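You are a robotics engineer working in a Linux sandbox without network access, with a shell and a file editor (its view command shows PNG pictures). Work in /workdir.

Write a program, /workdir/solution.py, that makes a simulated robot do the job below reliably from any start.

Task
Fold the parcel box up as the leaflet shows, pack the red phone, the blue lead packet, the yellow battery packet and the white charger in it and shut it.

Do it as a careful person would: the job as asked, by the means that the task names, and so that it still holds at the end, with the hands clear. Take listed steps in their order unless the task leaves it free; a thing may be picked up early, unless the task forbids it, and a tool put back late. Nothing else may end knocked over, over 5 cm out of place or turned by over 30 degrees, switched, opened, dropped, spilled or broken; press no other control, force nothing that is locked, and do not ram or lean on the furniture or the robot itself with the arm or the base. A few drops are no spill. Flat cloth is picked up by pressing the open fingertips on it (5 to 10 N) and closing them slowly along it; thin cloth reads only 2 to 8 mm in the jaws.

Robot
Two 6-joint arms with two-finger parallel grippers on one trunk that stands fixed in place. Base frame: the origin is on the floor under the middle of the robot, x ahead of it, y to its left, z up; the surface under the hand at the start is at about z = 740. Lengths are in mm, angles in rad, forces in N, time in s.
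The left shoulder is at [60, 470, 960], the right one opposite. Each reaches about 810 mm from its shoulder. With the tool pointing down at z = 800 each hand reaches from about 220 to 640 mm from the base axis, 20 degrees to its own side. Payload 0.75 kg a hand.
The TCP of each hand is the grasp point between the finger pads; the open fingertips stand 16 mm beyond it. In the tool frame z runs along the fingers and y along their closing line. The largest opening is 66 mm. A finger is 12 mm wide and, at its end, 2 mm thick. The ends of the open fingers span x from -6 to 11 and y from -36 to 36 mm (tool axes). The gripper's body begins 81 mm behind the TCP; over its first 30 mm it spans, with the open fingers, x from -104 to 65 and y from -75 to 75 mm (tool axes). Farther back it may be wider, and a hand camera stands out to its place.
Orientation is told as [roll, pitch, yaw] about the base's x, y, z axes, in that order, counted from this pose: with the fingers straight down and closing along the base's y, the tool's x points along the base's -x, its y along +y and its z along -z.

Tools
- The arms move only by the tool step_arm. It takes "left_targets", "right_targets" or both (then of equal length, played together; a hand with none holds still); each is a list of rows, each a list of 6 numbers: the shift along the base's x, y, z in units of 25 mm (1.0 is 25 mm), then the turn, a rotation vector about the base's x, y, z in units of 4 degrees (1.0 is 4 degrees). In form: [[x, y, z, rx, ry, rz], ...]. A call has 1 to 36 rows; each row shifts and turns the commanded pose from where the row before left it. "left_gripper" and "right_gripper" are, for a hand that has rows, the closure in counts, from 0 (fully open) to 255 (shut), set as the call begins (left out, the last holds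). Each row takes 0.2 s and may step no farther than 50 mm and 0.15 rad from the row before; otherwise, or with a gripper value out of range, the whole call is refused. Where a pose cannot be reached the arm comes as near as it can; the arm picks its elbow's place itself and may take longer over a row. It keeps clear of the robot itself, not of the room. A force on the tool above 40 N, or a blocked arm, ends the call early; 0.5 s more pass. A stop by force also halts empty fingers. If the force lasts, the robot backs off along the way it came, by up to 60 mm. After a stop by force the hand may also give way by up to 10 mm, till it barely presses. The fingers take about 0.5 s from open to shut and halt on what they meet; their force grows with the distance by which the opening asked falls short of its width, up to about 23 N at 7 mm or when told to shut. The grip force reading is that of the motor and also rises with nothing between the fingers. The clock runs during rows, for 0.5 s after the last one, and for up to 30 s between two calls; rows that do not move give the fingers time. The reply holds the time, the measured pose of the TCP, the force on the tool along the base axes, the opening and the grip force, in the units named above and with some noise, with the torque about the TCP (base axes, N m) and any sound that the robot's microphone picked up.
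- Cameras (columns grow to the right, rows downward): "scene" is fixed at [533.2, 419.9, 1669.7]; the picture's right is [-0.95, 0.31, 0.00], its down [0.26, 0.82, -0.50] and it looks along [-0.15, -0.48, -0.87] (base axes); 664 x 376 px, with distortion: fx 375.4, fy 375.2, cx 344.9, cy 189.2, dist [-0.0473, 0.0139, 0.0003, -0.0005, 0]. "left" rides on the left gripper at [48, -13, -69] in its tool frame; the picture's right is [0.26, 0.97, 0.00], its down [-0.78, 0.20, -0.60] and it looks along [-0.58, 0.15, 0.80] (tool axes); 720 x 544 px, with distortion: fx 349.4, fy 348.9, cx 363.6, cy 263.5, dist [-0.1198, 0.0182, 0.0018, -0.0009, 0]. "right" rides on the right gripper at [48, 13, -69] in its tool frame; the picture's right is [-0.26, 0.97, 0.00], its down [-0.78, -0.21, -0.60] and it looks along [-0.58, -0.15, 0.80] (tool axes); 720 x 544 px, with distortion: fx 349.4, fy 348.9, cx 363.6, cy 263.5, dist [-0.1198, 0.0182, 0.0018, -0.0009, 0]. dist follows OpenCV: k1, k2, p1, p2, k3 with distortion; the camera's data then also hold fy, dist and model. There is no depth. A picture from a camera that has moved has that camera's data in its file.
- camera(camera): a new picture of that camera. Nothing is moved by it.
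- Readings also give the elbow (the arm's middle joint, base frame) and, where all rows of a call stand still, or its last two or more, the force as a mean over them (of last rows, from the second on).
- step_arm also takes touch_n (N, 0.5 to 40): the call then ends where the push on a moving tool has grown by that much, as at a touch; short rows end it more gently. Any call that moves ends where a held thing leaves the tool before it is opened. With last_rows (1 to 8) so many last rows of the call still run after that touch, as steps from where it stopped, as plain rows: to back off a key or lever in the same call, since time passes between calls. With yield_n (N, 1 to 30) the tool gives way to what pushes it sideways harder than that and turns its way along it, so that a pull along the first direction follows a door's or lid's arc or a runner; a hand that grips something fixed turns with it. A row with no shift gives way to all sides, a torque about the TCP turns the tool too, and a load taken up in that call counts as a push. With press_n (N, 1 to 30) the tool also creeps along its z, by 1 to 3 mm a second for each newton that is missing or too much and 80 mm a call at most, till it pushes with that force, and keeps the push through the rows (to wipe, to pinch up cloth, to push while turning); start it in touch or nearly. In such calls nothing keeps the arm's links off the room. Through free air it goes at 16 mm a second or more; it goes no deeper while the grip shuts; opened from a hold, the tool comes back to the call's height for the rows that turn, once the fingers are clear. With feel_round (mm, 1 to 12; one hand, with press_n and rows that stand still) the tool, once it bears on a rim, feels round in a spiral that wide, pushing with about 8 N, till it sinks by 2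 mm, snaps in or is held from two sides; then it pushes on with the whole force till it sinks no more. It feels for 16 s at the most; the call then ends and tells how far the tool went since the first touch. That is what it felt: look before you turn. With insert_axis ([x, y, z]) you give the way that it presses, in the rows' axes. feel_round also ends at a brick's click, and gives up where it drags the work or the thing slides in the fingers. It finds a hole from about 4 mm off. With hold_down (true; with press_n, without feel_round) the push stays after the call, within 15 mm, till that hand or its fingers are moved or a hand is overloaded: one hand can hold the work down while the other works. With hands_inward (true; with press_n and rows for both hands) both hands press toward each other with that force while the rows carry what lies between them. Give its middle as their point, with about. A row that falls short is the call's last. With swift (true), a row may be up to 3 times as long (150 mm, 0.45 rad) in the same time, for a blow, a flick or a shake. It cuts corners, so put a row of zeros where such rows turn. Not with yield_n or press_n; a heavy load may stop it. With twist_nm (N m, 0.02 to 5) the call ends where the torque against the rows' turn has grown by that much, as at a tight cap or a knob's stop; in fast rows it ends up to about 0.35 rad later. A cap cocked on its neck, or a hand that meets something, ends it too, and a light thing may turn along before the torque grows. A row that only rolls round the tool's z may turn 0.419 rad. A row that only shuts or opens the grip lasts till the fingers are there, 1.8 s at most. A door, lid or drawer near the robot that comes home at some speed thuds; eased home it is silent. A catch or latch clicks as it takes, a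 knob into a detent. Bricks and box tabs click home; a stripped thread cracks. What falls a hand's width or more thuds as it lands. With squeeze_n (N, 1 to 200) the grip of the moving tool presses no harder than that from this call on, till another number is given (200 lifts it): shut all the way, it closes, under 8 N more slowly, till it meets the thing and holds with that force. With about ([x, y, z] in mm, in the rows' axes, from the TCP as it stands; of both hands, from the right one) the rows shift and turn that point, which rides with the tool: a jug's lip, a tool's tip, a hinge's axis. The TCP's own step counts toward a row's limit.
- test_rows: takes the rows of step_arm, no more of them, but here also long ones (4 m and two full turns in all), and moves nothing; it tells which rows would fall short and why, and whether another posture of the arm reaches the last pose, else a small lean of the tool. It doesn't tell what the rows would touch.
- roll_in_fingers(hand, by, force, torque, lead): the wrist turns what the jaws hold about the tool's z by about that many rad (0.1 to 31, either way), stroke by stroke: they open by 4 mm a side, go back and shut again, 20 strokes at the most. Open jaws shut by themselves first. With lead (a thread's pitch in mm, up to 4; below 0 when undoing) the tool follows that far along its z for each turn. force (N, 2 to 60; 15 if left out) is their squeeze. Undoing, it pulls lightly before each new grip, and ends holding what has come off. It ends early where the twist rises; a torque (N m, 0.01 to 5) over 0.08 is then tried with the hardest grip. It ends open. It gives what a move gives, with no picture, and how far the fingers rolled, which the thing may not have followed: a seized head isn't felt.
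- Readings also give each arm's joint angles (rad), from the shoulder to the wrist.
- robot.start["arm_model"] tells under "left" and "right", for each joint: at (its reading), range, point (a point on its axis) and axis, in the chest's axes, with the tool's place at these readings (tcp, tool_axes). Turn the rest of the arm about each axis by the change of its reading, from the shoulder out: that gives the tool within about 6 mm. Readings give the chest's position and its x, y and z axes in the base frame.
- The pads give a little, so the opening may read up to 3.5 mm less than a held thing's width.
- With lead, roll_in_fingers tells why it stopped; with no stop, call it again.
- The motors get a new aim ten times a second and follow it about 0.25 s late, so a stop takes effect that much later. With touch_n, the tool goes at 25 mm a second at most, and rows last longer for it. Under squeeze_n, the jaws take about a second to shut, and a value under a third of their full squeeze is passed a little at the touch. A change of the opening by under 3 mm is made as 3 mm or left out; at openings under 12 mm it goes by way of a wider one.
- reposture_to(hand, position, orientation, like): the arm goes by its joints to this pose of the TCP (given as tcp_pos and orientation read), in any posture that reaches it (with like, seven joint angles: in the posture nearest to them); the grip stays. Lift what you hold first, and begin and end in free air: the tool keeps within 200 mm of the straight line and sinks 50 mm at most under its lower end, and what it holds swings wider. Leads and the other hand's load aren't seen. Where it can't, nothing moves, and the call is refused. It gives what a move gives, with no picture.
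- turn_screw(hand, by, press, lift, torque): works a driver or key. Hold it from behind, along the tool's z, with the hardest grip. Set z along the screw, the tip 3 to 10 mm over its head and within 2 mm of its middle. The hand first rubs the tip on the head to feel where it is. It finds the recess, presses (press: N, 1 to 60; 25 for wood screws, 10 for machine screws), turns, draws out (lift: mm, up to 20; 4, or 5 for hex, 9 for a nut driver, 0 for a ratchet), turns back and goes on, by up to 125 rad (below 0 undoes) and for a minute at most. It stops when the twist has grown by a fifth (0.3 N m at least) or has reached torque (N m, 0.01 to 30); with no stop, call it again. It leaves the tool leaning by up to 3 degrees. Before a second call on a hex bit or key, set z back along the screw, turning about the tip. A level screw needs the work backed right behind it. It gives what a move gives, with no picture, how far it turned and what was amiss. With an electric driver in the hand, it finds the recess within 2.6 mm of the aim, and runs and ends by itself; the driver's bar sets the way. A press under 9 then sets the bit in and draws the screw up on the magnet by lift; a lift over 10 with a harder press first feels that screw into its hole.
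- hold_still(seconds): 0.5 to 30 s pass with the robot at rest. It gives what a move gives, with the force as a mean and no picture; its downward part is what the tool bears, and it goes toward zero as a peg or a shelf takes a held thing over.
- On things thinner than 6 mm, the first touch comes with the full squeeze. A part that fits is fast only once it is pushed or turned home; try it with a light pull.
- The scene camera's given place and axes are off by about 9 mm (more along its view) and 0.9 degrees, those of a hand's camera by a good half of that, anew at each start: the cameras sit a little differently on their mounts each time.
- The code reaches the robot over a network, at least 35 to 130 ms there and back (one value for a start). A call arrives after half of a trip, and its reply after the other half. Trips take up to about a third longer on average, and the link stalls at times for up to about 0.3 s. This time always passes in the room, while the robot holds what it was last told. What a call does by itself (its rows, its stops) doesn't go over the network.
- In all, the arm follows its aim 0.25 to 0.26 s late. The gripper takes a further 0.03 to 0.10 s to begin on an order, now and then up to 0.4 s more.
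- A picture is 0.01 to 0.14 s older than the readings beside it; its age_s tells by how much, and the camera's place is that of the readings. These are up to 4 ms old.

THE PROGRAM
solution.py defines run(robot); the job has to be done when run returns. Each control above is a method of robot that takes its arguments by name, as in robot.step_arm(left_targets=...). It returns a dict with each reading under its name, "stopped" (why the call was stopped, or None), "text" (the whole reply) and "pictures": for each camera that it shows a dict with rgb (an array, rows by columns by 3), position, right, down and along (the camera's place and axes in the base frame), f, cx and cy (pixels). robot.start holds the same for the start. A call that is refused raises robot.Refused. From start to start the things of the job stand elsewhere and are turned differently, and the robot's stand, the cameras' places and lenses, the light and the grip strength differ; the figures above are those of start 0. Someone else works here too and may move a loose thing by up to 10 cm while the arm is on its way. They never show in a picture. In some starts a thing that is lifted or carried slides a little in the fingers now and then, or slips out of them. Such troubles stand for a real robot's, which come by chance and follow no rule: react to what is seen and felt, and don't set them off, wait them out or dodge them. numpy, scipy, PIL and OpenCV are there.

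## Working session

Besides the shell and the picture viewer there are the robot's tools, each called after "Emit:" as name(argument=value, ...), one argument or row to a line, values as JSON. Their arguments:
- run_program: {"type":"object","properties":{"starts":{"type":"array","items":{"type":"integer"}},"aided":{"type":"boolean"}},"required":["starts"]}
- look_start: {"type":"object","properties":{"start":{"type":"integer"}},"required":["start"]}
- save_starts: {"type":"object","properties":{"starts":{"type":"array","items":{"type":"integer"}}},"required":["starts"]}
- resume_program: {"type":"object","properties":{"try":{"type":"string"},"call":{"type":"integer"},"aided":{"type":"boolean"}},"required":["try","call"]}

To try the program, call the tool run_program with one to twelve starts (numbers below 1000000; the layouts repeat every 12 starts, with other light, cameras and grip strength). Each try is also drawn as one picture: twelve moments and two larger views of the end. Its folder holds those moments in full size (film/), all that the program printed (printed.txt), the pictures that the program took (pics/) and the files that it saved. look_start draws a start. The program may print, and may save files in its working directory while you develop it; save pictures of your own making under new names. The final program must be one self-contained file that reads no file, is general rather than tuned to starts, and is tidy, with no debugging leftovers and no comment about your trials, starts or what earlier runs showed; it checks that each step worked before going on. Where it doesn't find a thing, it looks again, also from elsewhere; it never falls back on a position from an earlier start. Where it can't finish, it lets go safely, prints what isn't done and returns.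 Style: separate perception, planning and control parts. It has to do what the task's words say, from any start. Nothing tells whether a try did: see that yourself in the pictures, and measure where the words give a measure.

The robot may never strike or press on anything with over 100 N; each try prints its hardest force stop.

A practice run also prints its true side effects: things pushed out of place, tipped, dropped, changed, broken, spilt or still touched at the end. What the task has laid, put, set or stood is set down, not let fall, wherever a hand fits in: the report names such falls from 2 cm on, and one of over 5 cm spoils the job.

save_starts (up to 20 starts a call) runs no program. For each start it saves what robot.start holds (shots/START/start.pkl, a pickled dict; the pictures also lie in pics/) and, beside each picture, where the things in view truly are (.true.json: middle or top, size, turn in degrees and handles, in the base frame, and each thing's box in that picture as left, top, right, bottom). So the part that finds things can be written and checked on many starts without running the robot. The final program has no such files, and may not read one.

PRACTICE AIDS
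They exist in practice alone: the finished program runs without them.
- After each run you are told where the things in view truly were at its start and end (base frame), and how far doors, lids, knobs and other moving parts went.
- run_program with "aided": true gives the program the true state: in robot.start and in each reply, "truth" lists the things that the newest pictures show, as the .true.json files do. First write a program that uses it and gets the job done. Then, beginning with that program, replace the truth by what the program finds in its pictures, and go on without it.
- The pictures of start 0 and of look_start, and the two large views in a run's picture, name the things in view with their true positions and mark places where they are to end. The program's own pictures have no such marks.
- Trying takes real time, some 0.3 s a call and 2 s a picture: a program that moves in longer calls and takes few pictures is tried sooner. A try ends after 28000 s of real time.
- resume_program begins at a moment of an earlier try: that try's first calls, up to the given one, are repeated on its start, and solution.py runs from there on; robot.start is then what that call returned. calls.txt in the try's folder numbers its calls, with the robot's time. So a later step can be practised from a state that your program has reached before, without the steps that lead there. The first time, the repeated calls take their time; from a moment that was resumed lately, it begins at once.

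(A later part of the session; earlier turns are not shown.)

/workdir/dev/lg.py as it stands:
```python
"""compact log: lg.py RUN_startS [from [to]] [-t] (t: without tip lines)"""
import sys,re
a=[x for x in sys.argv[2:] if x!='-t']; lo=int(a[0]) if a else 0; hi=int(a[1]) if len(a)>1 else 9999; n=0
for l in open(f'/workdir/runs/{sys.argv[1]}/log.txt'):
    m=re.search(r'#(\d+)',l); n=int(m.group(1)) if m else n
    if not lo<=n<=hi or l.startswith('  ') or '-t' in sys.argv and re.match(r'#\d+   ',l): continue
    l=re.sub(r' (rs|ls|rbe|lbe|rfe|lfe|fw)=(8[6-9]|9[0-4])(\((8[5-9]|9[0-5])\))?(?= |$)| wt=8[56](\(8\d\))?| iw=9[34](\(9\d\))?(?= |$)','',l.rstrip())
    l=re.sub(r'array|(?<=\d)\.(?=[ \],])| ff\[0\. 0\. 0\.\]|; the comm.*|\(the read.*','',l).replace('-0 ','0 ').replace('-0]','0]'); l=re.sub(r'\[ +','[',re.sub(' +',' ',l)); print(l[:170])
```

Emit:
run_program(
  starts=[750005],
  aided=true,
)

```text
start 750005: the program ran to its end; ended at 301 s after 131 calls; force stops 1, the hardest at 40 N; side effects: none; picture: runs/086_start750005/film.png
truly, at the start (base frame, mm): parcel box middle [348.0, -112.0, 741.0], turned -169.0 degrees; red phone middle [316.0, 163.0, 748.0], turned -101.0 degrees; parcel box inside top [348.0, -114.0, 743.0], turned -169.0 degrees; blue lead packet middle [278.0, 288.0, 750.0], turned 45.0 degrees; yellow battery packet middle [455.0, 115.0, 748.0], turned 37.0 degrees; white charger middle [397.0, 389.0, 752.0], turned -83.0 degrees; parcel box front wall middle [327.0, -5.0, 741.0], turned to -0.0 degrees (shut 90.0, open 0.0); parcel box right front ear middle [201.0, -31.0, 741.0], turned to -0.0 degrees (shut 90.0, open 0.0); parcel box wall top middle [321.0, 25.0, 741.0], turned to -0.0 degrees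 (shut 90.0, open 0.0); parcel box right side middle [221.0, -137.0, 741.0], turned to 0.0 degrees (shut 90.0, open 0.0); parcel box inner wall middle [316.0, 55.0, 741.0], turned to -0.0 degrees (shut 90.0, open 0.0); parcel box back wall middle [368.0, -220.0, 741.0], turned to -0.0 degrees (shut 90.0, open 0.0); parcel box left front ear middle [454.0, 18.0, 741.0], turned to -0.0 degrees (shut 90.0, open 0.0); parcel box right back ear middle [241.0, -242.0, 741.0], turned to 0.0 degrees (shut 90.0, open 0.0); parcel box left side middle [475.0, -88.0, 741.0], turned to 0.0 degrees (shut 90.0, open 0.0); parcel box left back ear middle [495.0, -194.0, 741.0], turned to 0.0 degrees (shut 90.0, open 0.0)
truly, at the end (base frame, mm): parcel box middle [407.0, -144.0, 742.0], turned -175.0 degrees; red phone middle [316.0, 163.0, 748.0], turned -101.0 degrees; parcel box inside top [407.0, -146.0, 743.0], turned -175.0 degrees; blue lead packet middle [278.0, 288.0, 750.0], turned 45.0 degrees; yellow battery packet middle [455.0, 115.0, 748.0], turned 37.0 degrees; white charger middle [397.0, 389.0, 752.0], turned -83.0 degrees; parcel box right lid wing middle [309.0, -371.0, 742.0], turned to 0.5 degrees (shut 90.0, open 0.0); parcel box lid middle [426.0, -357.0, 741.0], turned to 0.0 degrees (shut 90.0, open 0.0); parcel box right back ear middle [288.0, -263.0, 742.0], turned to 0.1 degrees (shut 90.0, open 0.0); parcel box lid flap middle [435.0, -456.0, 742.0], turned to 0.4 degrees (shut 90.0, open 0.0); parcel box back wall middle [417.0, -253.0, 742.0], turned to -0.0 degrees (shut 90.0, open 0.0)
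truly, parts that move: parcel box front wall turns from 90 (shut) to 0 (open) degrees: -0 at the start, -0 to -0 on the way, -0 at the end; parcel box right front ear turns from 90 (shut) to 0 (open) degrees: -0 at the start, -0 to -0 on the way, 0 at the end; parcel box wall top turns from 90 (shut) to 0 (open) degrees: -0 at the start, -0.1 to -0 on the way, -0.1 at the end; parcel box right side turns from 90 (shut) to 0 (open) degrees: 0 at the start, 0 to 0 on the way, 0 at the end; parcel box inner wall turns from 90 (shut) to 0 (open) degrees: -0 at the start, -0 to 0.2 on the way, 0.1 at the end; parcel box back wall turns from 90 (shut) to 0 (open) degrees: -0 at the start, -0.1 to -0 on the way, -0 at the end; parcel box left front ear turns from 90 (shut) to 0 (open) degrees: -0 at the start, -0 to 0.1 on the way, 0.1 at the end; parcel box right back ear turns from 90 (shut) to 0 (open) degrees: 0 at the start, 0 to 0.1 on the way, 0.1 at the end
Trying again: the box can't be made out.
Trying again: the box can't be made out.
Trying again: the box can't be made out.
Trying again: the box can't be made out.
Trying again: the box can't be made out.
Trying again: the box can't be made out.
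FAILED in 1 Trouble("the box can't be made out")
```

```bash
cd /workdir && cp w/final_084.py solution.py && n=$(grep "^== 10" runs/086_start750005/log.txt | sed 's/.*#\([0-9]*\).*/\1/') && python dev/lg.py 086_start750005 $n 999 | head -120
```

```text
(no output)
```

```bash
cd /workdir && python dev/lg.py 086_start750005 0 999 | head -130; ls runs/086_start750005/pics/*.png | xargs -n1 basename | sed 's/.png//;s/_left/L/;s/_right/R/' | tr '\n' ' '
```

```text
== 0 find the box and the things #0 t0
#14 find ('red phone', True, ([301, 150, 80]), None, ([316.0, 163.0, 748.0], -101.0, 0))
#14 find ('blue lead packet', True, ([275, 276, 48]), None, ([278.0, 288.0, 750.0], 45.0, 0))
#14 find ('yellow battery packet', True, ([443, 104, 38]), None, ([455.0, 115.0, 748.0], 37.0, 0))
#14 find ('white charger', True, ([390, 379, 97]), None, ([397.0, 389.0, 752.0], -83.0, 0))
== 1 fold up the right side #14 t47
#17 look l BAD d[11 15 -1]
#19 look l ok d[5 12 0]
#21 look l BAD d[5 12 0]
#23 look l ok d[4 11 0]
#25 l [-61 -164 13] e[-1 -1 1] F[-1 2 3] w12 g0
#26 l [-62 -162 10] e[-2 0 5] F[-1 -2 22] ff[0 0 -12] w12 g0
#28 look r BAD d[4 13 0]
#30 look r BAD d[4 13 0]
#32 look r BAD d[4 13 0]
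#34 look r ok d[6 13 0]
#36 r [1 167 10] e[1 0 0] F[-3 -1 3] w12 g0
#37 r [1 167 8] e[1 1 5] F[2 2 34] ff[0 0 -12] w11 g0
#37 hold [('left', 'inner wall', -60, -170, 90, 15, 0), ('right', 'lid', 0, 170, 270, 0, 0)] [354 -101 191]
#38 ! stopped in row 3 (right hand): the force on the tool passed its limit at 40 N 
#39 l [-68 -181 93] e[-6 3 -5] F[-5 7 -4] w12 g0
#40 r [5 165 95] e[4 -2 -4] F[1 0 -5] w12 g0
#41 look l ok d[-1 -3 0]
#41 drag [('left', 'inner wall', -60, -170, 90, 15, 0), ('right', 'lid', 0, 170, 270, 0, 0)] [359 -97 190] [416 -145 185] got [358 -122 190]
#44 look l ok d[2 -2 0]
#45 l [-66 -170 14] e[2 0 2] F[0 2 2] w12 g0
#46 l [-68 -170 6] e[0 0 1] F[2 -4 16] ff[0 0 -12] w12 g1
#48 look r ok d[5 3 1]
#49 r [2 168 11] e[2 2 -2] F[5 2 2] w12 g0
#50 r [0 166 5] e[0 0 3] F[0 1 26] ff[0 0 -12] w11 g0
#50 hold [('left', 'inner wall', -60, -170, 180, 15, 0), ('right', 'lid', 0, 170, 270, 0, 0)] [364 -116 191]
#53 l [-46 -172 92] e[0 -1 0] F[-5 8 -3] w12 g0
#54 r [4 170 92] e[0 0 -1] F[2 0 -5] w12 g0
#55 look l ok d[2 2 0]
#55 drag [('left', 'inner wall', -60, -170, 180, 15, 0), ('right', 'lid', 0, 170, 270, 0, 0)] [358 -122 190] [416 -145 185] got [409 -142 185]
#58 look r BAD d[2 2 0]
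#60 look r BAD d[2 2 0]
#62 look r BAD d[2 2 0]
#64 look r BAD d[2 2 0]
#64 TROUBLE the box can't be made out
#66 look l ok d[3 1 0]
#69 look r BAD d[3 1 0]
#71 look r BAD d[3 1 0]
#73 look r BAD d[3 1 0]
#75 look r BAD d[3 1 0]
#75 TROUBLE the box can't be made out
#77 look l ok d[3 1 1]
#80 look r BAD d[3 1 1]
#82 look r BAD d[3 1 1]
#84 look r BAD d[3 1 1]
#86 look r BAD d[3 1 1]
#86 TROUBLE the box can't be made out
#88 look l ok d[3 0 1]
#91 look r BAD d[3 0 1]
#93 look r BAD d[3 0 1]
#95 look r BAD d[3 0 1]
#97 look r BAD d[3 0 1]
#97 TROUBLE the box can't be made out
#99 look l ok d[3 0 1]
#102 look r BAD d[3 0 1]
#104 look r BAD d[3 0 1]
#106 look r BAD d[3 0 1]
#108 look r BAD d[3 0 1]
#108 TROUBLE the box can't be made out
#110 look l ok d[3 0 1]
#113 look r BAD d[3 0 1]
#115 look r BAD d[3 0 1]
#117 look r BAD d[3 0 1]
#119 look r BAD d[3 0 1]
#119 TROUBLE the box can't be made out
#121 look l ok d[3 0 1]
#124 look r BAD d[3 0 1]
#126 look r BAD d[3 0 1]
#128 look r BAD d[3 0 1]
#130 look r BAD d[3 0 1]
FAILED Traceback (most recent call last):
prog.Trouble: the box can't be made out

== end #130 t298
000L 000R 000_scene 003R 005R 008R 010L 013L 015L 018L 023L 025L 028L 030L 037R 039R 041R 044R 053L 057L 062R 071L 075R 077R 079R 082R 084L 088R 090R 093R 095R 097L 101R 103R 105R 108R 110L 114R 116R 118R 121R 123L 127R 129R 131R 133R 136L 139R 141R 144R 146R 148L 152R 154R 156R 158R 
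```

View /workdir/runs/086_start750005/film.png

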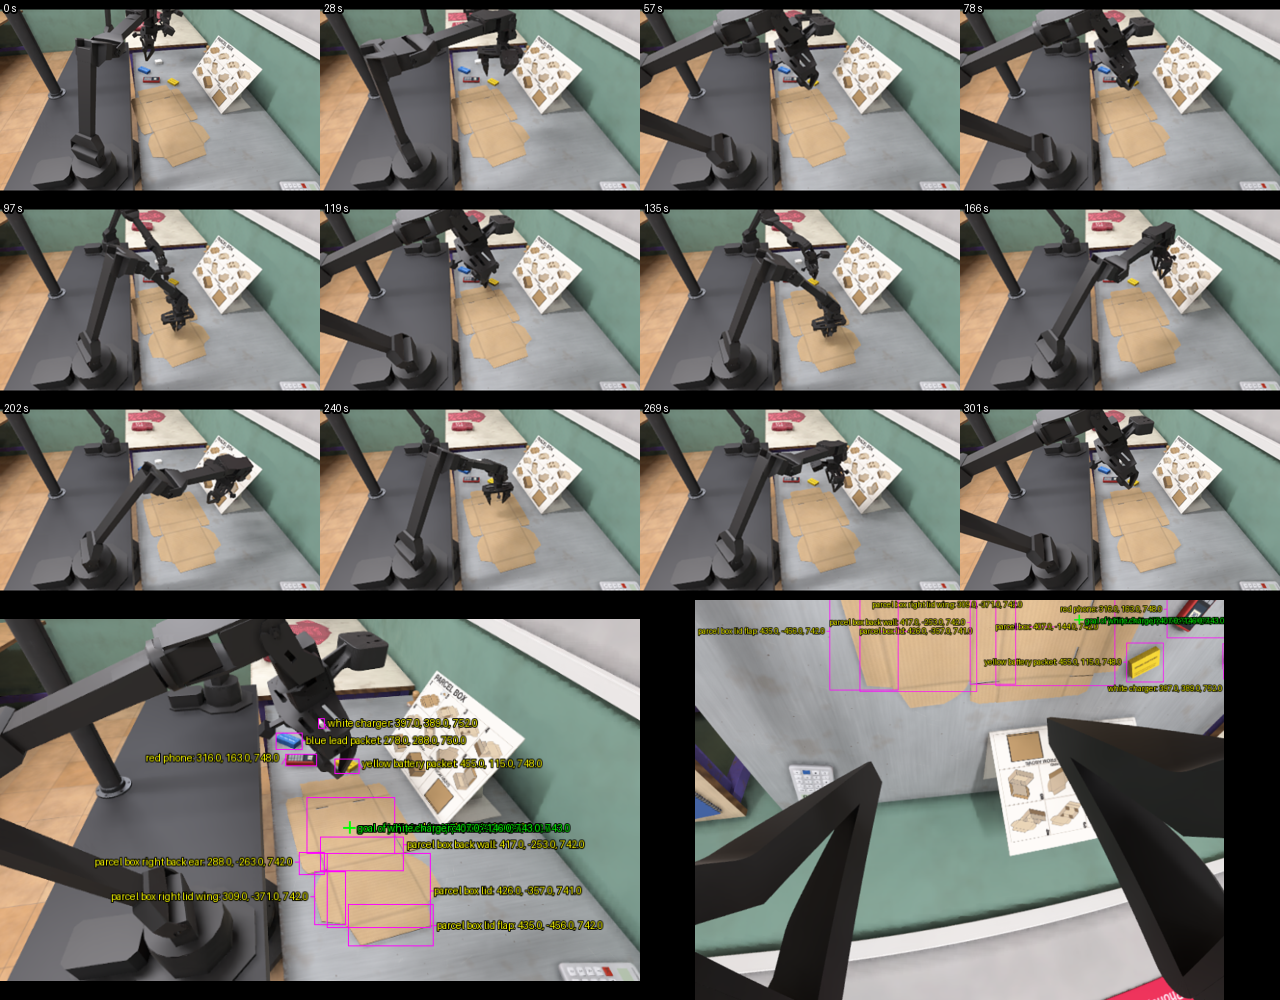

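```bash
cd /workdir && sed -n 1,400p src/b_perception.py
```

```text
# ======================================================================================
# Perception
# ======================================================================================

ARM = {"left": slice(0, 26), "right": slice(26, 52)}
SPOT, HEIGHT = slice(52, 55), 55
HINGE = {name: 56 + k for k, name in enumerate(HINGES)}
STATE_SIZE = 56 + len(HINGES)


def sample(image, uv):
    return ndimage.map_coordinates(image, [uv[..., 1], uv[..., 0]], order=1, mode="nearest")


def disc(radius):
    return cv2.getStructuringElement(cv2.MORPH_ELLIPSE, (2 * radius + 1, 2 * radius + 1))


def grow(mask, radius):
    return cv2.dilate(mask.astype(np.uint8), disc(radius)) > 0


def shrink(mask, radius):
    return cv2.erode(mask.astype(np.uint8), disc(radius)) > 0


def signed_distance(mask):
    """How far each cell lies within the mask; below zero outside it."""
    return ndimage.distance_transform_edt(mask) - ndimage.distance_transform_edt(~mask)


def grey_balance(pixels, gains=None):
    """Channel gains that make a grey neutral: the one close to what these gains suit, or else the commonest."""
    pixels = pixels[(pixels.mean(-1) > 60) & (pixels.max(-1) < 245)]
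    tint = np.log(pixels[:, [0, 2]] / pixels[:, [1]])
    if gains is None:
        counts, xs, ys = np.histogram2d(*tint.T, bins=25, range=[[-0.15, 0.2], [-0.2, 0.15]])
        i, j = np.unravel_index(ndimage.gaussian_filter(counts, 1).argmax(), counts.shape)
        centre = np.array([xs[i], ys[j]])
    else:
        centre = -np.log(gains[[0, 2]])
    for _ in range(3):
        near = np.linalg.norm(tint - centre, axis=1) < 0.04
        if near.sum() > 0.1 * len(near):
            centre = tint[near].mean(0)
    return np.exp(-np.array([centre[0], 0, centre[1]]))


class View:
    """A hand camera's picture, free of distortion and colour cast, with the posture it was taken in."""

    BORDER = 50

    def __init__(self, side, picture, joints, widths, gains):
        self.side, self.joints, self.widths = side, joints, widths
        axes = np.array([picture["right"], picture["down"], picture["along"]], float).T
        tip = tip_pose(side, joints[side])
        self.mount = Pose(tip.R.T @ (np.array(picture["position"]) - tip.p), tip.R.T @ turn(turn_vector(axes)))
        self.focal = np.array([picture["f"], picture.get("fy", picture["f"])])
        self.centre = np.array([picture["cx"], picture["cy"]]) + self.BORDER
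        self.shape = tuple(n + 2 * self.BORDER for n in picture["rgb"].shape[:2])
        lens = [np.array([[self.focal[0], 0, self.centre[0] - b], [0, self.focal[1], self.centre[1] - b], [0, 0, 1]])
                for b in (self.BORDER, 0)]
        maps = cv2.initUndistortRectifyMap(lens[0], np.array(picture.get("dist", [0.0] * 5)), None, lens[1],
                                           self.shape[::-1], cv2.CV_32FC1)
        self.rgb = cv2.remap(picture["rgb"].astype("f4"), *maps, cv2.INTER_LINEAR, borderMode=cv2.BORDER_REPLICATE)
        self.framed = cv2.remap(np.ones(picture["rgb"].shape[:2], np.uint8), *maps, cv2.INTER_NEAREST) > 0
        self.hidden = ~self.framed
        self.samples = cv2.blur(picture["rgb"], (5, 5))[::5, ::5] + 1.0
        self.balance(grey_balance(self.table_samples()) if gains is None else gains)

    def table_samples(self):
        """The colours seen where the table is to be expected: at its height, ahead of the robot and within reach."""
        camera = self.camera(AS_READ)
        rays = self.rays(camera, 5 * np.stack(np.indices(self.samples.shape[:2])[::-1], -1) + self.BORDER)
        points = camera.p + rays * (TABLE - camera.p[2]) / np.minimum(rays[..., 2:], -1e-3)
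        return self.samples[(points[..., 0] > 300) & (np.hypot(points[..., 0], points[..., 1]) < 750)]

    def balance(self, gains):
        """Takes out the colour cast, which these gains about make up for, so that the table is grey."""
        self.gains = grey_balance(self.samples, gains)
        red, green, blue = np.moveaxis(cv2.GaussianBlur(self.rgb, (0, 0), 0.8) * self.gains.astype("f4"), 2, 0)
        total = red + green + blue + 12
        self.light = np.log(total)
        self.warm = (red - blue) / total
        self.green = (green - (red + blue) / 2) / total

    def camera(self, calibration):
        mount = compose(self.mount, Pose(calibration[CAMERA], turn(calibration[CAMERA_TURN])))
        return compose(tip_pose(self.side, self.joints[self.side], calibration), mount)

    def project(self, camera, points):
        local = (points - camera.p) @ camera.R
        return local[..., :2] / np.maximum(local[..., 2:], 1) * self.focal + self.centre, local[..., 2]

    def rays(self, camera, uv):
        """The pixels' rays, scaled so that a length along them is a depth."""
        return np.concatenate([(uv - self.centre) / self.focal, np.ones(uv.shape[:-1] + (1,))], -1) @ camera.R.T

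    def covered(self, camera, bodies, step=1):
        """The pixels, each step-th of them, that the bodies cover."""
        mask = np.zeros((-(-self.shape[0] // step), -(-self.shape[1] // step)), np.uint8)
        for solid, pose in bodies:
            corners = place(pose, solid.corners)
            uv, depth = self.project(camera, corners)
            if depth.min() < 10:
                cuts = [a + (b - a) * (da - 10) / (da - db) for a, da in zip(corners, depth)
                        for b, db in zip(corners, depth) if da >= 10 > db]
                uv = self.project(camera, np.array([*corners[depth >= 10], *cuts]).reshape(-1, 3))[0]
            if len(uv) > 2:
                cv2.fillConvexPoly(mask, cv2.convexHull((uv * (8 / step)).astype(np.int32)), 1, shift=3)
        return mask > 0

    def shows(self, uv, mask=None):
        """Whether the pixels lie in the picture and clear of the robot (or in the given mask)."""
        u, v = np.rint(uv[..., 0]).astype(int), np.rint(uv[..., 1]).astype(int)
        inside = (u >= 0) & (v >= 0) & (u < self.shape[1]) & (v < self.shape[0])
        return inside & (~self.hidden if mask is None else mask)[v * inside, u * inside]

    def card(self):
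        """+1 where a pixel has the colour of card, -1 where it has not, 0 where it doesn't tell."""
        telling = ~self.hidden & (self.warm < 0.4) & (self.warm > -0.1) & (self.green > -0.05)
        return np.clip((self.warm - 0.09) / 0.04, -1, 1) * telling


Edges = namedtuple("Edges", "points owner edge uv normal depth on_table")


def trace_edges(view, camera, bodies, owners, table):
    """Points on the visible outlines of the bodies numbered in owners; on_table marks those seen against it."""
    eyes = [(camera.p - pose.p) @ pose.R for _, pose in bodies]
    found = []
    for k in owners:
        solid, pose = bodies[k]
        keep = solid.outline(eyes[k])
        points = place(pose, solid.points[keep])
        uv, depth = view.project(camera, points)
        along = view.project(camera, points + 0.5 * solid.tangents[keep] @ pose.R.T)[0] - uv
        inward = view.project(camera, points + 0.01 * (place(pose, solid.corners).mean(0) - points))[0] - uv
        normal = along[:, ::-1] * [1, -1] / (np.linalg.norm(along, axis=1, keepdims=True) + 1e-9)
        normal *= -np.sign((normal * inward).sum(1, keepdims=True))
        found.append((points, np.full(len(uv), k), 1024 * k + solid.edges[keep], uv, normal, depth))
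    points, owner, edge, uv, normal, depth = map(np.concatenate, zip(*found))
    keep = (depth > 30) & view.shows(uv + 3 * normal) & view.shows(uv - 3 * normal)
    points, owner, edge, uv, normal, depth = (a[keep] for a in (points, owner, edge, uv, normal, depth))
    rays = view.rays(camera, np.concatenate([uv + k * normal for k in (-2.5, 1, 5)]))
    nearest = np.min([solid.hit(eye, rays @ pose.R) for (solid, pose), eye in zip(bodies, eyes)], 0)
    inner, outer, farther = nearest.reshape(3, -1)
    clear = np.isinf(outer) & np.isinf(farther)
    keep = (inner > depth - 12) & (clear | (np.minimum(outer, farther) > depth + 8))
    clear &= table.lies_behind(camera.p, rays[2 * len(uv):])
    return Edges(*(a[keep] for a in (points, owner, edge, uv, normal, depth, clear)))


def edge_profiles(view, edges, reach):
    """Offsets along each edge point's normal, and how much of an edge the picture shows at them."""
    offsets = np.arange(-reach - 3, reach + 4)
    across = edges.uv[:, None] + offsets[:, None] * edges.normal[:, None]
    grid = across + np.arange(-4, 5, 2)[:, None, None, None] * (edges.normal[:, None, ::-1] * [1, -1])
    light, warm = (ndimage.gaussian_filter1d(sample(image, grid), 1.0, axis=2, order=1)
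                   for image in (view.light, view.warm))
    against_table = -warm.mean(0) / 0.012
    against_any = 0.6 * np.hypot(light.mean(0) / 0.02, warm.mean(0) / 0.012) + 0.4 * np.abs(light).mean(0) / 0.02
    strength = np.where(edges.on_table[:, None], against_table, against_any)
    return offsets, strength * view.shows(across) * (np.abs(offsets) <= reach)


def best_offsets(offsets, strength, spread):
    """Where each profile peaks, nearer peaks being preferred, and how high."""
    rows = np.arange(len(strength))
    rank = np.sqrt(np.maximum(strength, 0)) * np.exp(-0.5 * (offsets / spread[:, None]) ** 2)
    rank[:, 1:-1] *= (strength[:, 1:-1] >= strength[:, 2:]) & (strength[:, 1:-1] >= strength[:, :-2])
    k = np.clip(rank.argmax(1), 1, len(offsets) - 2)
    a, b, c = strength[rows, k - 1], strength[rows, k], strength[rows, k + 1]
    return offsets[k] + np.clip(0.5 * (a - c) / np.minimum(a - 2 * b + c, -1e-6), -1, 1), b


def climb(score, spot, steps, directions=np.eye(3)):
    """Pattern search for the best spot near the given one."""
    spot = np.array(spot, float)
    best = score(spot)
    for step in steps:
        moves = np.concatenate([directions, -directions]) * step
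        for _ in range(12):
            scores = [score(spot + move) for move in moves]
            if max(scores) <= best:
                break
            best, spot = max(scores), spot + moves[np.argmax(scores)]
    return spot, best


def distinct(candidates, apart, count):
    """The first so many candidates that differ from each earlier one by more than apart in some figure."""
    kept = []
    for candidate in candidates:
        if len(kept) < count and all((np.abs(candidate - other) > apart).any() for other in kept):
            kept.append(candidate)
    return kept


class TableMap:
    """Where the bare table top has been seen, and what has to be taken to stand elsewhere."""

    CELL, LOW, SHAPE = 5.0, np.array([50.0, -800.0]), (170, 320)

    def __init__(self):
        self.height = TABLE
        self.bare = self.inset = None
        self.headroom = np.full(self.SHAPE, 100.0)

    def cells(self):
        xy = self.LOW + self.CELL * np.stack(np.indices(self.SHAPE), -1)
        return np.concatenate([xy, np.full(self.SHAPE + (1,), self.height)], -1)

    def index(self, points):
        return np.clip(np.rint((points[..., :2] - self.LOW) / self.CELL), 0, np.array(self.SHAPE) - 1).astype(int)

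    def at(self, grid, points):
        index = self.index(points)
        return grid[index[..., 0], index[..., 1]]

    def lies_behind(self, eye, rays):
        if self.bare is None:
            return np.ones(rays.shape[:-1], bool)
        reach = (self.height - eye[2]) / np.minimum(rays[..., 2:], -1e-3)
        return self.at(self.bare, eye + reach * rays)

    def under(self, bodies):
        mask = np.zeros(self.SHAPE, np.uint8)
        for solid, pose in bodies:
            corners = (place(pose, solid.corners)[:, 1::-1] - self.LOW[::-1]) / self.CELL
            cv2.fillConvexPoly(mask, cv2.convexHull((corners * 8).astype(np.int32)), 1, shift=3)
        return mask > 0

    def survey(self, sightings, blank, things, height):
        """Spreads out from the blank over all that is smooth and grey in the (view, camera) sightings."""
        self.height = height
        cells, known = self.cells(), self.under(blank)
        patches = []
        for view, camera in sightings:
            uv, depth = view.project(camera, cells)
            seen = view.shows(uv) & (depth > 50) & (np.linalg.norm(cells - camera.p, axis=-1) < 800)
            labels = ndimage.label(plain_grey(view))[0]
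            patches.append(seen * labels[tuple(np.rint(uv[..., ::-1] * seen[..., None]).astype(int).transpose(2, 0, 1))])
        bare = np.zeros(self.SHAPE, bool)
        seeds = grow(known, 3) & ~grow(known, 1)
        for _ in range(4):
            for patch in patches:
                hits, sizes = np.bincount(patch[seeds], minlength=patch.max() + 1), np.bincount(patch.ravel())
                bare |= (patch > 0) & ((hits > 15) & ((hits > 0.15 * sizes) | (hits > 60)))[patch]
            seeds |= shrink(bare, 1)
        filled = shrink(grow(bare | known | grow(self.under(things), 2), 3), 3)
        islands = ndimage.label(filled)[0]
        island = islands == np.bincount(islands[known]).argmax()
        hull = cv2.convexHull(np.argwhere(grow(shrink(island & bare, 6), 6))[:, ::-1].astype(np.int32))
        self.bare = island & (cv2.fillConvexPoly(np.zeros(self.SHAPE, np.uint8), hull, 1) > 0)
        self.inset = signed_distance(self.bare) * self.CELL
        blocked = ~self.bare & (np.cumsum(shrink(self.bare, 4), 0) > 0) | ~self.bare.any(0) & (cells[..., 0] > 350)
        self.headroom = signed_distance(~blocked) * self.CELL

    def clearance(self, points):
        """How far points are from what stands beyond the bare table, taken to be low at its rim and to rise."""
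        beside, above = self.at(self.headroom, points), points[..., 2] - self.height
        return np.maximum(beside, np.maximum((above - 80 + 2 * np.minimum(beside, 0)) / 2.2, above - 300))


def plain_grey(view):
    light = cv2.GaussianBlur(view.light, (0, 0), 1.2)
    slope = np.hypot(*np.gradient(light))
    warm, green = (cv2.GaussianBlur(image, (0, 0), 2) for image in (view.warm, view.green))
    grey = (np.abs(warm - 0.005) < 0.045) & (np.abs(green) < 0.022) & ~view.hidden
    return shrink(grey & (slope < 0.018), 1)


def thing_colour(view, name):
    """+1 where a pixel has the thing's colour, -1 where it has not, 0 where it doesn't tell."""
    if name == "white charger":
        grey = (np.abs(view.warm - 0.01) < 0.08) & (np.abs(view.green) < 0.03) & ~view.hidden
        ground = grey | (view.card() > 0)
        around = [cv2.blur(image.astype("f4"), (151, 151)) for image in (view.light * ground, ground)]
        excess = view.light - around[0] / np.maximum(around[1], 1e-3)
        evidence = np.where(grey, np.clip((excess - 0.15) / 0.06, -1, 1), -1)
    elif name == "blue lead packet":
        evidence = np.clip((-view.warm - 0.08) / 0.05, -1, 1)
    elif name == "yellow battery packet":
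        evidence = np.clip(np.minimum(view.warm - 0.2, view.green - 0.05) / 0.03, -1, 1)
    else:
        faint = ndimage.label(shrink(grow((view.warm > 0.02) & (view.green < -0.016 - 0.2 * view.warm), 2), 2))[0]
        strong = np.bincount(faint[(view.warm > 0.13) & (view.green < -0.08)], minlength=faint.max() + 1)
        evidence = np.where((faint > 0) & (strong > 30)[faint], 1.0, -1.0)
    filled = np.zeros(view.shape, np.uint8)
    blobs = shrink(grow((evidence > 0.3) & ~view.hidden, 2), 2).astype(np.uint8)
    outlines = cv2.findContours(blobs, cv2.RETR_EXTERNAL, cv2.CHAIN_APPROX_SIMPLE)[0]
    for outline in outlines:
        cv2.fillConvexPoly(filled, cv2.convexHull(outline), 1)
    return np.where(filled, 1.0, evidence) * ~view.hidden


class ThingFinder:
    """Matches one thing's shape to its colour in one view."""

    def __init__(self, name, view, camera, height):
        self.name, self.view, self.camera, self.height = name, view, camera, height
        self.evidence = thing_colour(view, name)
        self.coarse = cv2.blur(self.evidence, (2, 2))[::2, ::2]
        self.sides = np.maximum(self.coarse, 0 if name == "white charger" else -1)

    def masks(self, spot):
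        pose = on_table(spot, self.height)
        return [self.view.covered(self.camera, [(solids[self.name], pose)], 2) for solids in (THING_TOPS, THING_SOLIDS)]

    def score(self, spot):
        top, whole = self.masks(spot)
        return self.coarse[top].sum() + 0.6 * self.sides[whole & ~top].sum()

    def contrast(self, top, beside):
        """By how much the pixels in top are brighter than most of those beside it."""
        light, seen = self.view.light[::2, ::2], ~self.view.hidden[::2, ::2]
        if not (top & seen).any() or not (beside & seen).any():
            return 0.0
        return np.median(light[top & seen]) - np.percentile(light[beside & seen], 80)

    def quality(self, spot):
        """How well (up to 1) the thing fits there, and how much of its top is in sight."""
        top, whole = self.masks(spot)
        corners = place(on_table(spot, self.height), THING_TOPS[self.name].points)
        uv, depth = self.view.project(self.camera, corners)
        shown = (self.view.shows(uv) & (depth > 50)).mean()
        if shown < 0.3 or top.sum() < 20:
            return 0.0, 0.0
        beside = grow(whole, 5) & ~grow(whole, 1)
        if self.name == "white charger" and self.contrast(top, beside) < 0.18:
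            return 0.0, shown
        return self.coarse[top & (self.coarse != 0)].mean() - 1.5 * (self.coarse[beside] > 0).mean(), shown

    def refine(self, spot, steps=((3, 3, 4), (1, 1, 1.5))):
        for step in steps:
            spot = climb(self.score, spot, [step], yaw(spot[2]).T)[0]
        return spot

    def candidates(self, allowed):
        width, length, tall = THINGS[self.name].size
        labels = ndimage.label(self.evidence > 0.3)[0]
        areas = np.bincount(labels.ravel())
        for blob in np.flatnonzero(areas[1:] > 150) + 1:
            ray = self.view.rays(self.camera, np.argwhere(labels == blob).mean(0)[::-1])
            depth = (self.height + 0.75 * tall - self.camera.p[2]) / min(ray[2], -1e-3)
            middle = self.camera.p + depth * ray
            if 0.15 < areas[blob] * depth ** 2 / (width * length * self.view.focal.prod()) < 3.5 and allowed(middle):
                starts = sorted(([*middle[:2], angle] for angle in range(0, 180, 20)), key=self.score)[-2:]
                yield max((self.refine(self.refine(start, [(8, 8, 10)])) for start in starts), key=self.score)


def find_thing(name, sightings, height, allowed, expected=None):
    """The spot of a thing at this height that the (view, camera) sightings agree on best, or None.

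    Less is asked of a match near the spot at which the thing is expected."""
    finders = [ThingFinder(name, view, camera, height) for view, camera in sightings]
    best, most = None, 0.1
    for finder in finders:
        for spot in finder.candidates(allowed):
            quality, shown = finder.quality(spot)
            if quality < 0.5:
                continue
            merit = 0.0
            for other in finders:
                if other.quality(spot)[1]:
                    agreement, part = other.quality(other.refine(spot))
                    merit += max(agreement - 0.5, -0.3) * part
            merit *= quality * shown ** 2 * (300 / np.linalg.norm(finder.camera.p - [*spot[:2], height])) ** 0.5
            merit *= 3 if expected is not None and np.hypot(*(spot - expected)[:2]) < 20 else 1
            if merit > most:
                best, most = spot, merit
    return best


# The range of a hinge that has yet to be seen, the angle that the views so far point to, and how strongly.
Guess = namedtuple("Guess", "low high angle credit")


class Belief:
    """A Gaussian estimate of both arms' calibration, the box's place and its hinge angles."""

    def __init__(self):
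        self.x = np.zeros(STATE_SIZE)
        self.x[HEIGHT] = TABLE
        self.P = np.diag(np.r_[CALIBRATION_SIGMA, CALIBRATION_SIGMA, 30, 30, 8, 3, [0.3] * len(HINGES)] ** 2)
        self.postures = {}
        self.table = TableMap()
        self.things, self.packed, self.last_seen = {}, {}, {}
        self.unsure = {}

    @property
    def spot(self):
        return self.x[SPOT].copy()

    @property
    def frame(self):
```

```bash
cd /workdir && sed -n 400,560p src/b_perception.py; cat dev/resurvey2.py dev/relook.py; cat dev/lib.py
```

```text
    def frame(self):
        return on_table(self.x[SPOT], self.x[HEIGHT])

    def calibration(self, side):
        return self.x[ARM[side]]

    def angle(self, hinge):
        return self.x[HINGE[hinge]]

    def angles(self, x=None):
        return dict(zip(HINGES, (self.x if x is None else x)[HEIGHT + 1:]))

    def box_bodies(self, x=None):
        x = self.x if x is None else x
        poses = panel_poses(self.angles(x), on_table(x[SPOT], x[HEIGHT]))
        return [(PANELS[name].solid, poses[name]) for name in PANELS]

    def thing_bodies(self):
        return [(THING_SOLIDS[name], on_table(spot, self.x[HEIGHT])) for name, spot in self.things.items()]

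    def packed_bodies(self, x):
        frame = on_table(x[SPOT], x[HEIGHT])
        return [(THING_SOLIDS[name], compose(frame, on_table(spot, CARD))) for name, spot in self.packed.items()]

    def other_bodies(self, name):
        """All the things but this one, loose or packed."""
        return [body for other, body in zip(self.things, self.thing_bodies()) if other != name] + self.packed_bodies(self.x)

    def in_box(self, spot):
        frame = self.frame
        return (np.abs((spot[:2] - frame.p[:2]) @ frame.R[:2, :2]) < (SIDE_X, BACK_Y)).all()

    def forget(self, name):
        """Gives up a loose thing's place, and returns it; that is where the thing will be looked for first."""
        self.last_seen[name] = self.things.pop(name)
        return self.last_seen[name]

    def count_as_packed(self, name):
        spot, frame = self.things.pop(name), self.frame
        self.packed[name] = np.r_[(spot[:2] - frame.p[:2]) @ frame.R[:2, :2], spot[2] - self.spot[2]]

    def loosen(self, index, sigma):
        index = np.arange(STATE_SIZE)[index]
        self.P[index, index] += np.square(sigma)

    def expect(self, hinge, angle, sigma):
        """Replaces what is known of a hinge."""
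        k = HINGE[hinge]
        self.P[k], self.P[:, k] = 0, 0
        self.x[k], self.P[k, k] = angle, sigma ** 2

    def suppose(self, ranges):
        """Takes note of the (lowest, likeliest, highest) angles that hinges may have after work on them."""
        for hinge, (low, likely, high) in ranges.items():
            self.expect(hinge, likely, max((high - low) / 4, 2))
            self.unsure.pop(hinge, None)
            if high > low:
                self.unsure[hinge] = Guess(low, high, likely, 0.0)

    def jostle(self):
        """Allows for what a touch of the box may do to it."""
        self.loosen(SPOT, (2.5, 2.5, 0.8))
        self.loosen(slice(HEIGHT + 1, None), np.where(np.abs(self.x[HEIGHT + 1:]) > 5, 1.5, 0.3))

    def mask_robot(self, view, load=None):
        camera = view.camera(self.calibration(view.side))
        bodies = {side: hand_bodies(tip_pose(side, view.joints[side], self.calibration(side)), view.widths[side])
                  for side in SIDES}
        held = [(load[0], compose(bodies[view.side][-1][1], load[1]))] if load else []
        own = view.covered(camera, bodies[view.side][:4] + held)
        other = view.covered(camera, bodies[OTHER[view.side]] + [(DECK, Pose(np.zeros(3), np.eye(3)))])
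        black = (view.light < np.log(150)) & (np.abs(view.warm) < 0.08)
        near = grow(own | other, 25)
        view.hidden = grow(own | other | ~view.framed | grow(shrink(black & near, 3), 3), 4)

    def take_in(self, view, load=None):
        """Readies the belief for a new view: what was left of the arm's error fades with the change of posture."""
        q = view.joints[view.side]
        fade = np.exp(-np.linalg.norm((q - self.postures.get(view.side, q)) * [2, 2, 2, 1, 1, 0.5]))
        rest = np.arange(STATE_SIZE)[ARM[view.side]][REST.start:]
        self.x[rest] *= fade
        self.P[rest] *= fade
        self.P[:, rest] *= fade
        self.loosen(rest, CALIBRATION_SIGMA[REST.start:] * np.sqrt(1.02 - fade ** 2))
        self.postures[view.side] = q
        self.mask_robot(view, load)

    def pixel_rates(self, view, x, edges, on_box):
        """How far each edge point moves along its normal, in pixels, for a change of each part of the state."""
        calibration = x[ARM[view.side]]
        camera = view.camera(calibration)
        slope = edges.normal * view.focal
        local = np.c_[slope, -(edges.normal * (edges.uv - view.centre)).sum(1)] / edges.depth[:, None]
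        pull = local @ camera.R.T
        twists = []
        for k, sigma in enumerate(CALIBRATION_SIGMA * 1e-3):
            moved = view.camera(calibration + sigma * np.eye(26)[k])
            twists.append(np.r_[moved.p - camera.p, turn_vector(moved.R @ camera.R.T)] / sigma)
        rates = np.zeros((len(pull), STATE_SIZE))
        rates[:, ARM[view.side]] = -np.c_[pull, np.cross(edges.points - camera.p, pull)] @ np.array(twists).T
        if not on_box:
            rates[:, ARM[view.side]] *= np.isin(np.arange(26), np.arange(CAMERA.start, CAMERA_TURN.stop))
            return rates
        frame = on_table(x[SPOT], x[HEIGHT])
        rates[:, SPOT] = np.c_[pull[:, :2], np.radians(np.cross(edges.points - frame.p, pull)[:, 2])]
        rates[:, HEIGHT] = pull[:, 2]
        poses, names = panel_poses(self.angles(x), frame), np.array(list(PANELS))[edges.owner]
        for name in HINGES:
            hinge, axis = place(poses[name], [PANELS[name].hinge])[0], poses[name].R @ PANELS[name].axis
            rates[:, HINGE[name]] = np.radians(np.cross(edges.points - hinge, pull) @ axis) * np.isin(names, carried_by(name))
        return rates

    def fit(self, view, measure, start, reaches, on_box=True):
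        """The state and covariance that best explain the edges that measure(x, reach) finds."""
        x, P = start.copy(), self.P
        for reach in reaches:
            edges, offsets, strength = measure(x, reach)
            if len(edges.uv) < 4:
                break
            J = self.pixel_rates(view, x, edges, on_box)
            spread = np.clip(2 * np.sqrt(((J @ self.P) * J).sum(1)), 2.5, reach)
            miss, peak = best_offsets(offsets, strength, spread)
            mm = view.focal[0] / edges.depth
            alike = np.unique(edges.edge, return_inverse=True, return_counts=True)
            variance = (0.6 ** 2 + (0.2 * mm) ** 2 + alike[2][alike[1]] * (0.3 * mm) ** 2) * np.where(edges.on_table, 1, 2.5)
            weight = np.clip(peak - 0.7, 0, 1) / variance
            width = np.maximum(0.25 * spread, 0.7 * mm + 0.5)
            origin, residual = x, miss
            for _ in range(4):
                trust = weight / (1 + (residual / width) ** 2) ** (1 if reach > 6 else 2)
                P = np.linalg.solve(np.eye(STATE_SIZE) + self.P @ (J.T * trust) @ J, self.P)
                x = self.x + P @ (J.T * trust) @ (miss + J @ (origin - self.x))
                residual = miss - J @ (x - origin)
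        return x, (P + P.T) / 2

    def fit_fingers(self, view):
        """Places the camera on the hand by the outlines of the open fingers."""
        def measure(x, reach):
            calibration = x[ARM[view.side]]
            tip = tip_pose(view.side, view.joints[view.side], calibration)
            bodies = [(FINGER_ENDS[sign], finger_pose(tip, sign, view.widths[view.side])) for sign in (-1, 1)]
            edges = trace_edges(view, view.camera(calibration), bodies, (0, 1), TableMap())
            edges = Edges(*(a[(edges.points - tip.p) @ tip.R[:, 2] > -32] for a in edges))
            offsets = np.arange(-reach - 3, reach + 4)
            light = sample(view.light, edges.uv[:, None] + offsets[:, None] * edges.normal[:, None])
            dark_within = ndimage.minimum_filter1d(light, 7, axis=1) < np.log(230)
            rise = ndimage.gaussian_filter1d(np.exp(light), 1.0, axis=1, order=1)
            return edges, offsets, dark_within * rise / 12

        view.hidden = ~view.framed
        self.x, self.P = self.fit(view, measure, self.x, (36, 24, 14, 8, 5, 3), on_box=False)
        self.mask_robot(view)

    def fit_box(self, view, start, reaches, ignore=()):
        owners = [k for k, name in enumerate(PANELS) if name not in ignore]

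        def measure(x, reach):
            edges = trace_edges(view, view.camera(x[ARM[view.side]]), self.box_bodies(x), owners, self.table)
            return edges, *edge_profiles(view, edges, reach)

        return self.fit(view, measure, start, reaches)
"""replays the whole survey from a run's pictures"""
exec(open('/workdir/dev/lib.py').read())
import types
ims=[]
for run in sys.argv[2:]:
    fs=[f for f in sorted(glob.glob(f'/workdir/runs/{run}/pics/*.png')) if 'scene' not in f][:9]
    rig=Rig.__new__(Rig); rig.gains={}; rig.robot=types.SimpleNamespace(start=None); todo=list(fs)
    def view(side,reply=None):
        f=todo.pop(0); assert side in f,(side,f); v=picview(f,rig.gains.get(side)); rig.gains[side]=v.gains; return v
    rig.view=view
    job=Job.__new__(Job); job.rig=rig; job.belief=b=Belief(); job.hands=types.SimpleNamespace(travel=lambda *a:None)
    t=time.process_time(); job.survey()
    print(run,b.spot.round(),*[b.things.get(n,np.zeros(1)).round() for n in THINGS],b.table.bare.sum(),*[(-np.log(rig.gains[s][[0,2]])*100).round() for s in SIDES],f't{time.process_time()-t:.0f}',flush=True)
    ims.append(mapimg(b,run))
sheet(ims,3,sys.argv[1])
"""replays logged looks: relook.py RUN_startS [n,n,...|u|all] [draw]"""
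exec(open('/workdir/dev/lib.py').read())
import types,json,zlib,os
m=sys.modules['prog']=types.ModuleType('prog'); m.__dict__.update(globals())
def short(k): return ''.join(w[0] for w in k.split()) if ' ' in k else k
def load(run):
    d=f'/workdir/runs/{run}'; L=pickle.load(open(d+'/looks.pkl','rb'))
    f=sorted(glob.glob(d+'/task*.z'),key=os.path.getmtime)[-1]; table=pickle.loads(zlib.decompress(open(f,'rb').read()))[1][2]
    pics=sorted(glob.glob(d+'/pics/*.png')); pics=[p for p in pics if 'scene' not in p]
    for l,f in zip(L[::-1],pics[::-1]): l['file']=f[:-3]+'json'; assert l['side'] in f
    return d,L,table
def look_of(d,l,table):
    cands=[l['file']]
    pic=json.load(open(cands[0])); pic['rgb']=cv2.imread(cands[0][:-4]+'png')[:,:,::-1].copy()
    v=View(l['side'],pic,l['joints'],l['widths'],l['gains']); b=Belief(); vars(b).update(pickle.loads(l['belief'])); vars(b.table).update(table)
    for k,g in b.unsure.items():
        if len(g)==2: b.unsure[k]=Guess(*g,b.angle(k),0.)
    return v,b
OFF={}
def report(b,T,keys): return ' '.join(f"{short(k)}={T[k]['now'] if k in T else np.nan:.0f}({b.angle(k):.0f}"+(f"?{b.unsure[k].angle:.0f}:{b.unsure[k].credit:.1f}" if k in b.unsure else '')+')' for k in keys)
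if __name__=='__main__':
    d,L,table=load(sys.argv[1]); sel=sys.argv[2]; ims=[]
    for l in L:
        if sel not in('u','all') and l['n'] not in eval(sel+','): continue
        if sel=='u' and not pickle.loads(l['belief'])['unsure'] or l['n']<15: continue
        v,b=look_of(d,l,table)
        if v is None: print(l['n'],'no picture'); continue
        keys=list(b.unsure); t=time.process_time(); b.take_in(v,l['load']); r=b.update(v); T=l['truth']
        keys+=[k for k in HINGES if k in T and k not in keys and abs(T[k]['now']-b.angle(k))>4]
        print(l['n'],l['side'][0],f'{r:.0f}',report(b,T,keys),f't{time.process_time()-t:.1f}',flush=True)
        if len(sys.argv)>3: ims.append(draw(b,v,tag=str(l['n'])))
    if ims: sheet(ims,min(3,len(ims)))
import glob,pickle,sys,time
for f in sorted(glob.glob('/workdir/src/*.py')): exec(compile(open(f).read(),f,'exec'))
np.set_printoptions(precision=1,suppress=True,linewidth=200)
def qstart(r,h):
    p=np.array(r[h+'_tcp_pos']); R=Rotation.from_euler('xyz',r[h+'_orientation']).as_matrix()@DOWN
    return joints_for(h,Pose(p+16*R[:,2],R))
def startview(st,h):
    pic=st['pictures'][h]; return View(h,pic,{s:qstart(st,s) for s in SIDES},{s:st[s+'_gripper_width'] for s in SIDES},None)
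def img(v):
    t=np.exp(v.light); r=t*(1/3-v.green/3+v.warm/2); b=t*(1/3-v.green/3-v.warm/2); g=t*(1/3+2*v.green/3)
    im=np.clip(np.dstack([b,g,r]),0,255); im=255*(im/255)**.75; im[v.hidden]*=[1,.6,.6]; return im.astype('u1')
def draw(b,v,x=None,k=.6,tag=''):
    x=b.x if x is None else x; im=cv2.resize(img(v),None,fx=k,fy=k,interpolation=cv2.INTER_AREA); e,s=b.support(v,x)
    for uv,t,q in zip(e.uv,e.on_table,s): cv2.circle(im,tuple((uv*k*4).astype(int)),5,((0,255,0) if t else (255,255,0)) if q>.4 else (0,0,255),-1,cv2.LINE_AA,2)
    im=im[::-1,::-1].copy(); cv2.putText(im,tag,(3,14),0,.45,(0,255,255),1,cv2.LINE_AA); return im
def sheet(ims,cols,path='/workdir/w/a.png'):
    ims=list(ims)
    while len(ims)%cols: ims.append(0*ims[0])
    cv2.imwrite(path,np.vstack([np.hstack(ims[i:i+cols]) for i in range(0,len(ims),cols)]))
def views_of(run,s,name='survey.pkl'):
    D=pickle.load(open(f'/workdir/runs/{run}_start{s}/{name}','rb')); G={}; V=[]
    for e in D:
        G[e['c']]=grey_balance(e['pic']['rgb'],G.get(e['c'])); V.append(View(e['c'],e['pic'],e['q'],e['width'],G[e['c']]))
    return D,V
def truth0(s):
    import json
    T={}
    for f in glob.glob(f'/workdir/shots/{s}/pics/*.true.json'):
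        for t in json.load(open(f))['things']: T[t['name']]=t
    return T
def scene(s):
    b=Belief(); b.x,b.P,b.things,t=pickle.load(open(f'/workdir/w/scene{s}.pkl','rb')); vars(b.table).update(t); return b
def mapimg(b,tag='',extra=()):
    t=b.table; im=np.zeros(t.SHAPE+(3,),'u1'); im[t.headroom<0]=(0,0,120); im[t.bare]=150; im[t.under(b.box_bodies())]=(90,150,200); im[t.under(b.thing_bodies())]=(255,80,0); im[(195-50)//5]=(0,255,0)
    for bodies,c in extra: m=t.under(bodies); im[m&~shrink(m,1)]=c
    im=cv2.resize(im[::-1,::-1],None,fx=1.5,fy=1.5,interpolation=cv2.INTER_NEAREST); cv2.putText(im,tag,(3,14),0,.45,(0,255,255),1,cv2.LINE_AA); return im
def picview(path,gains=None):
    """a View from a saved picture and its json (joints guessed from the camera's place)"""
    import json
    d=json.load(open(path[:-4]+'.json')); d['rgb']=cv2.imread(path)[...,::-1].copy(); side='left' if 'left' in path.split('/')[-1] else 'right'
    st=pickle.load(open('/workdir/shots/0/start.pkl','rb')); m=startview(st,side).mount
    R=turn(turn_vector(np.array([d['right'],d['down'],d['along']],float).T))@m.R.T
    q={side:joints_for(side,Pose(np.array(d['position'])-R@m.p,R)),OTHER[side]:PARK}
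    return View(side,d,q,dict.fromkeys(SIDES,66.),gains)
```

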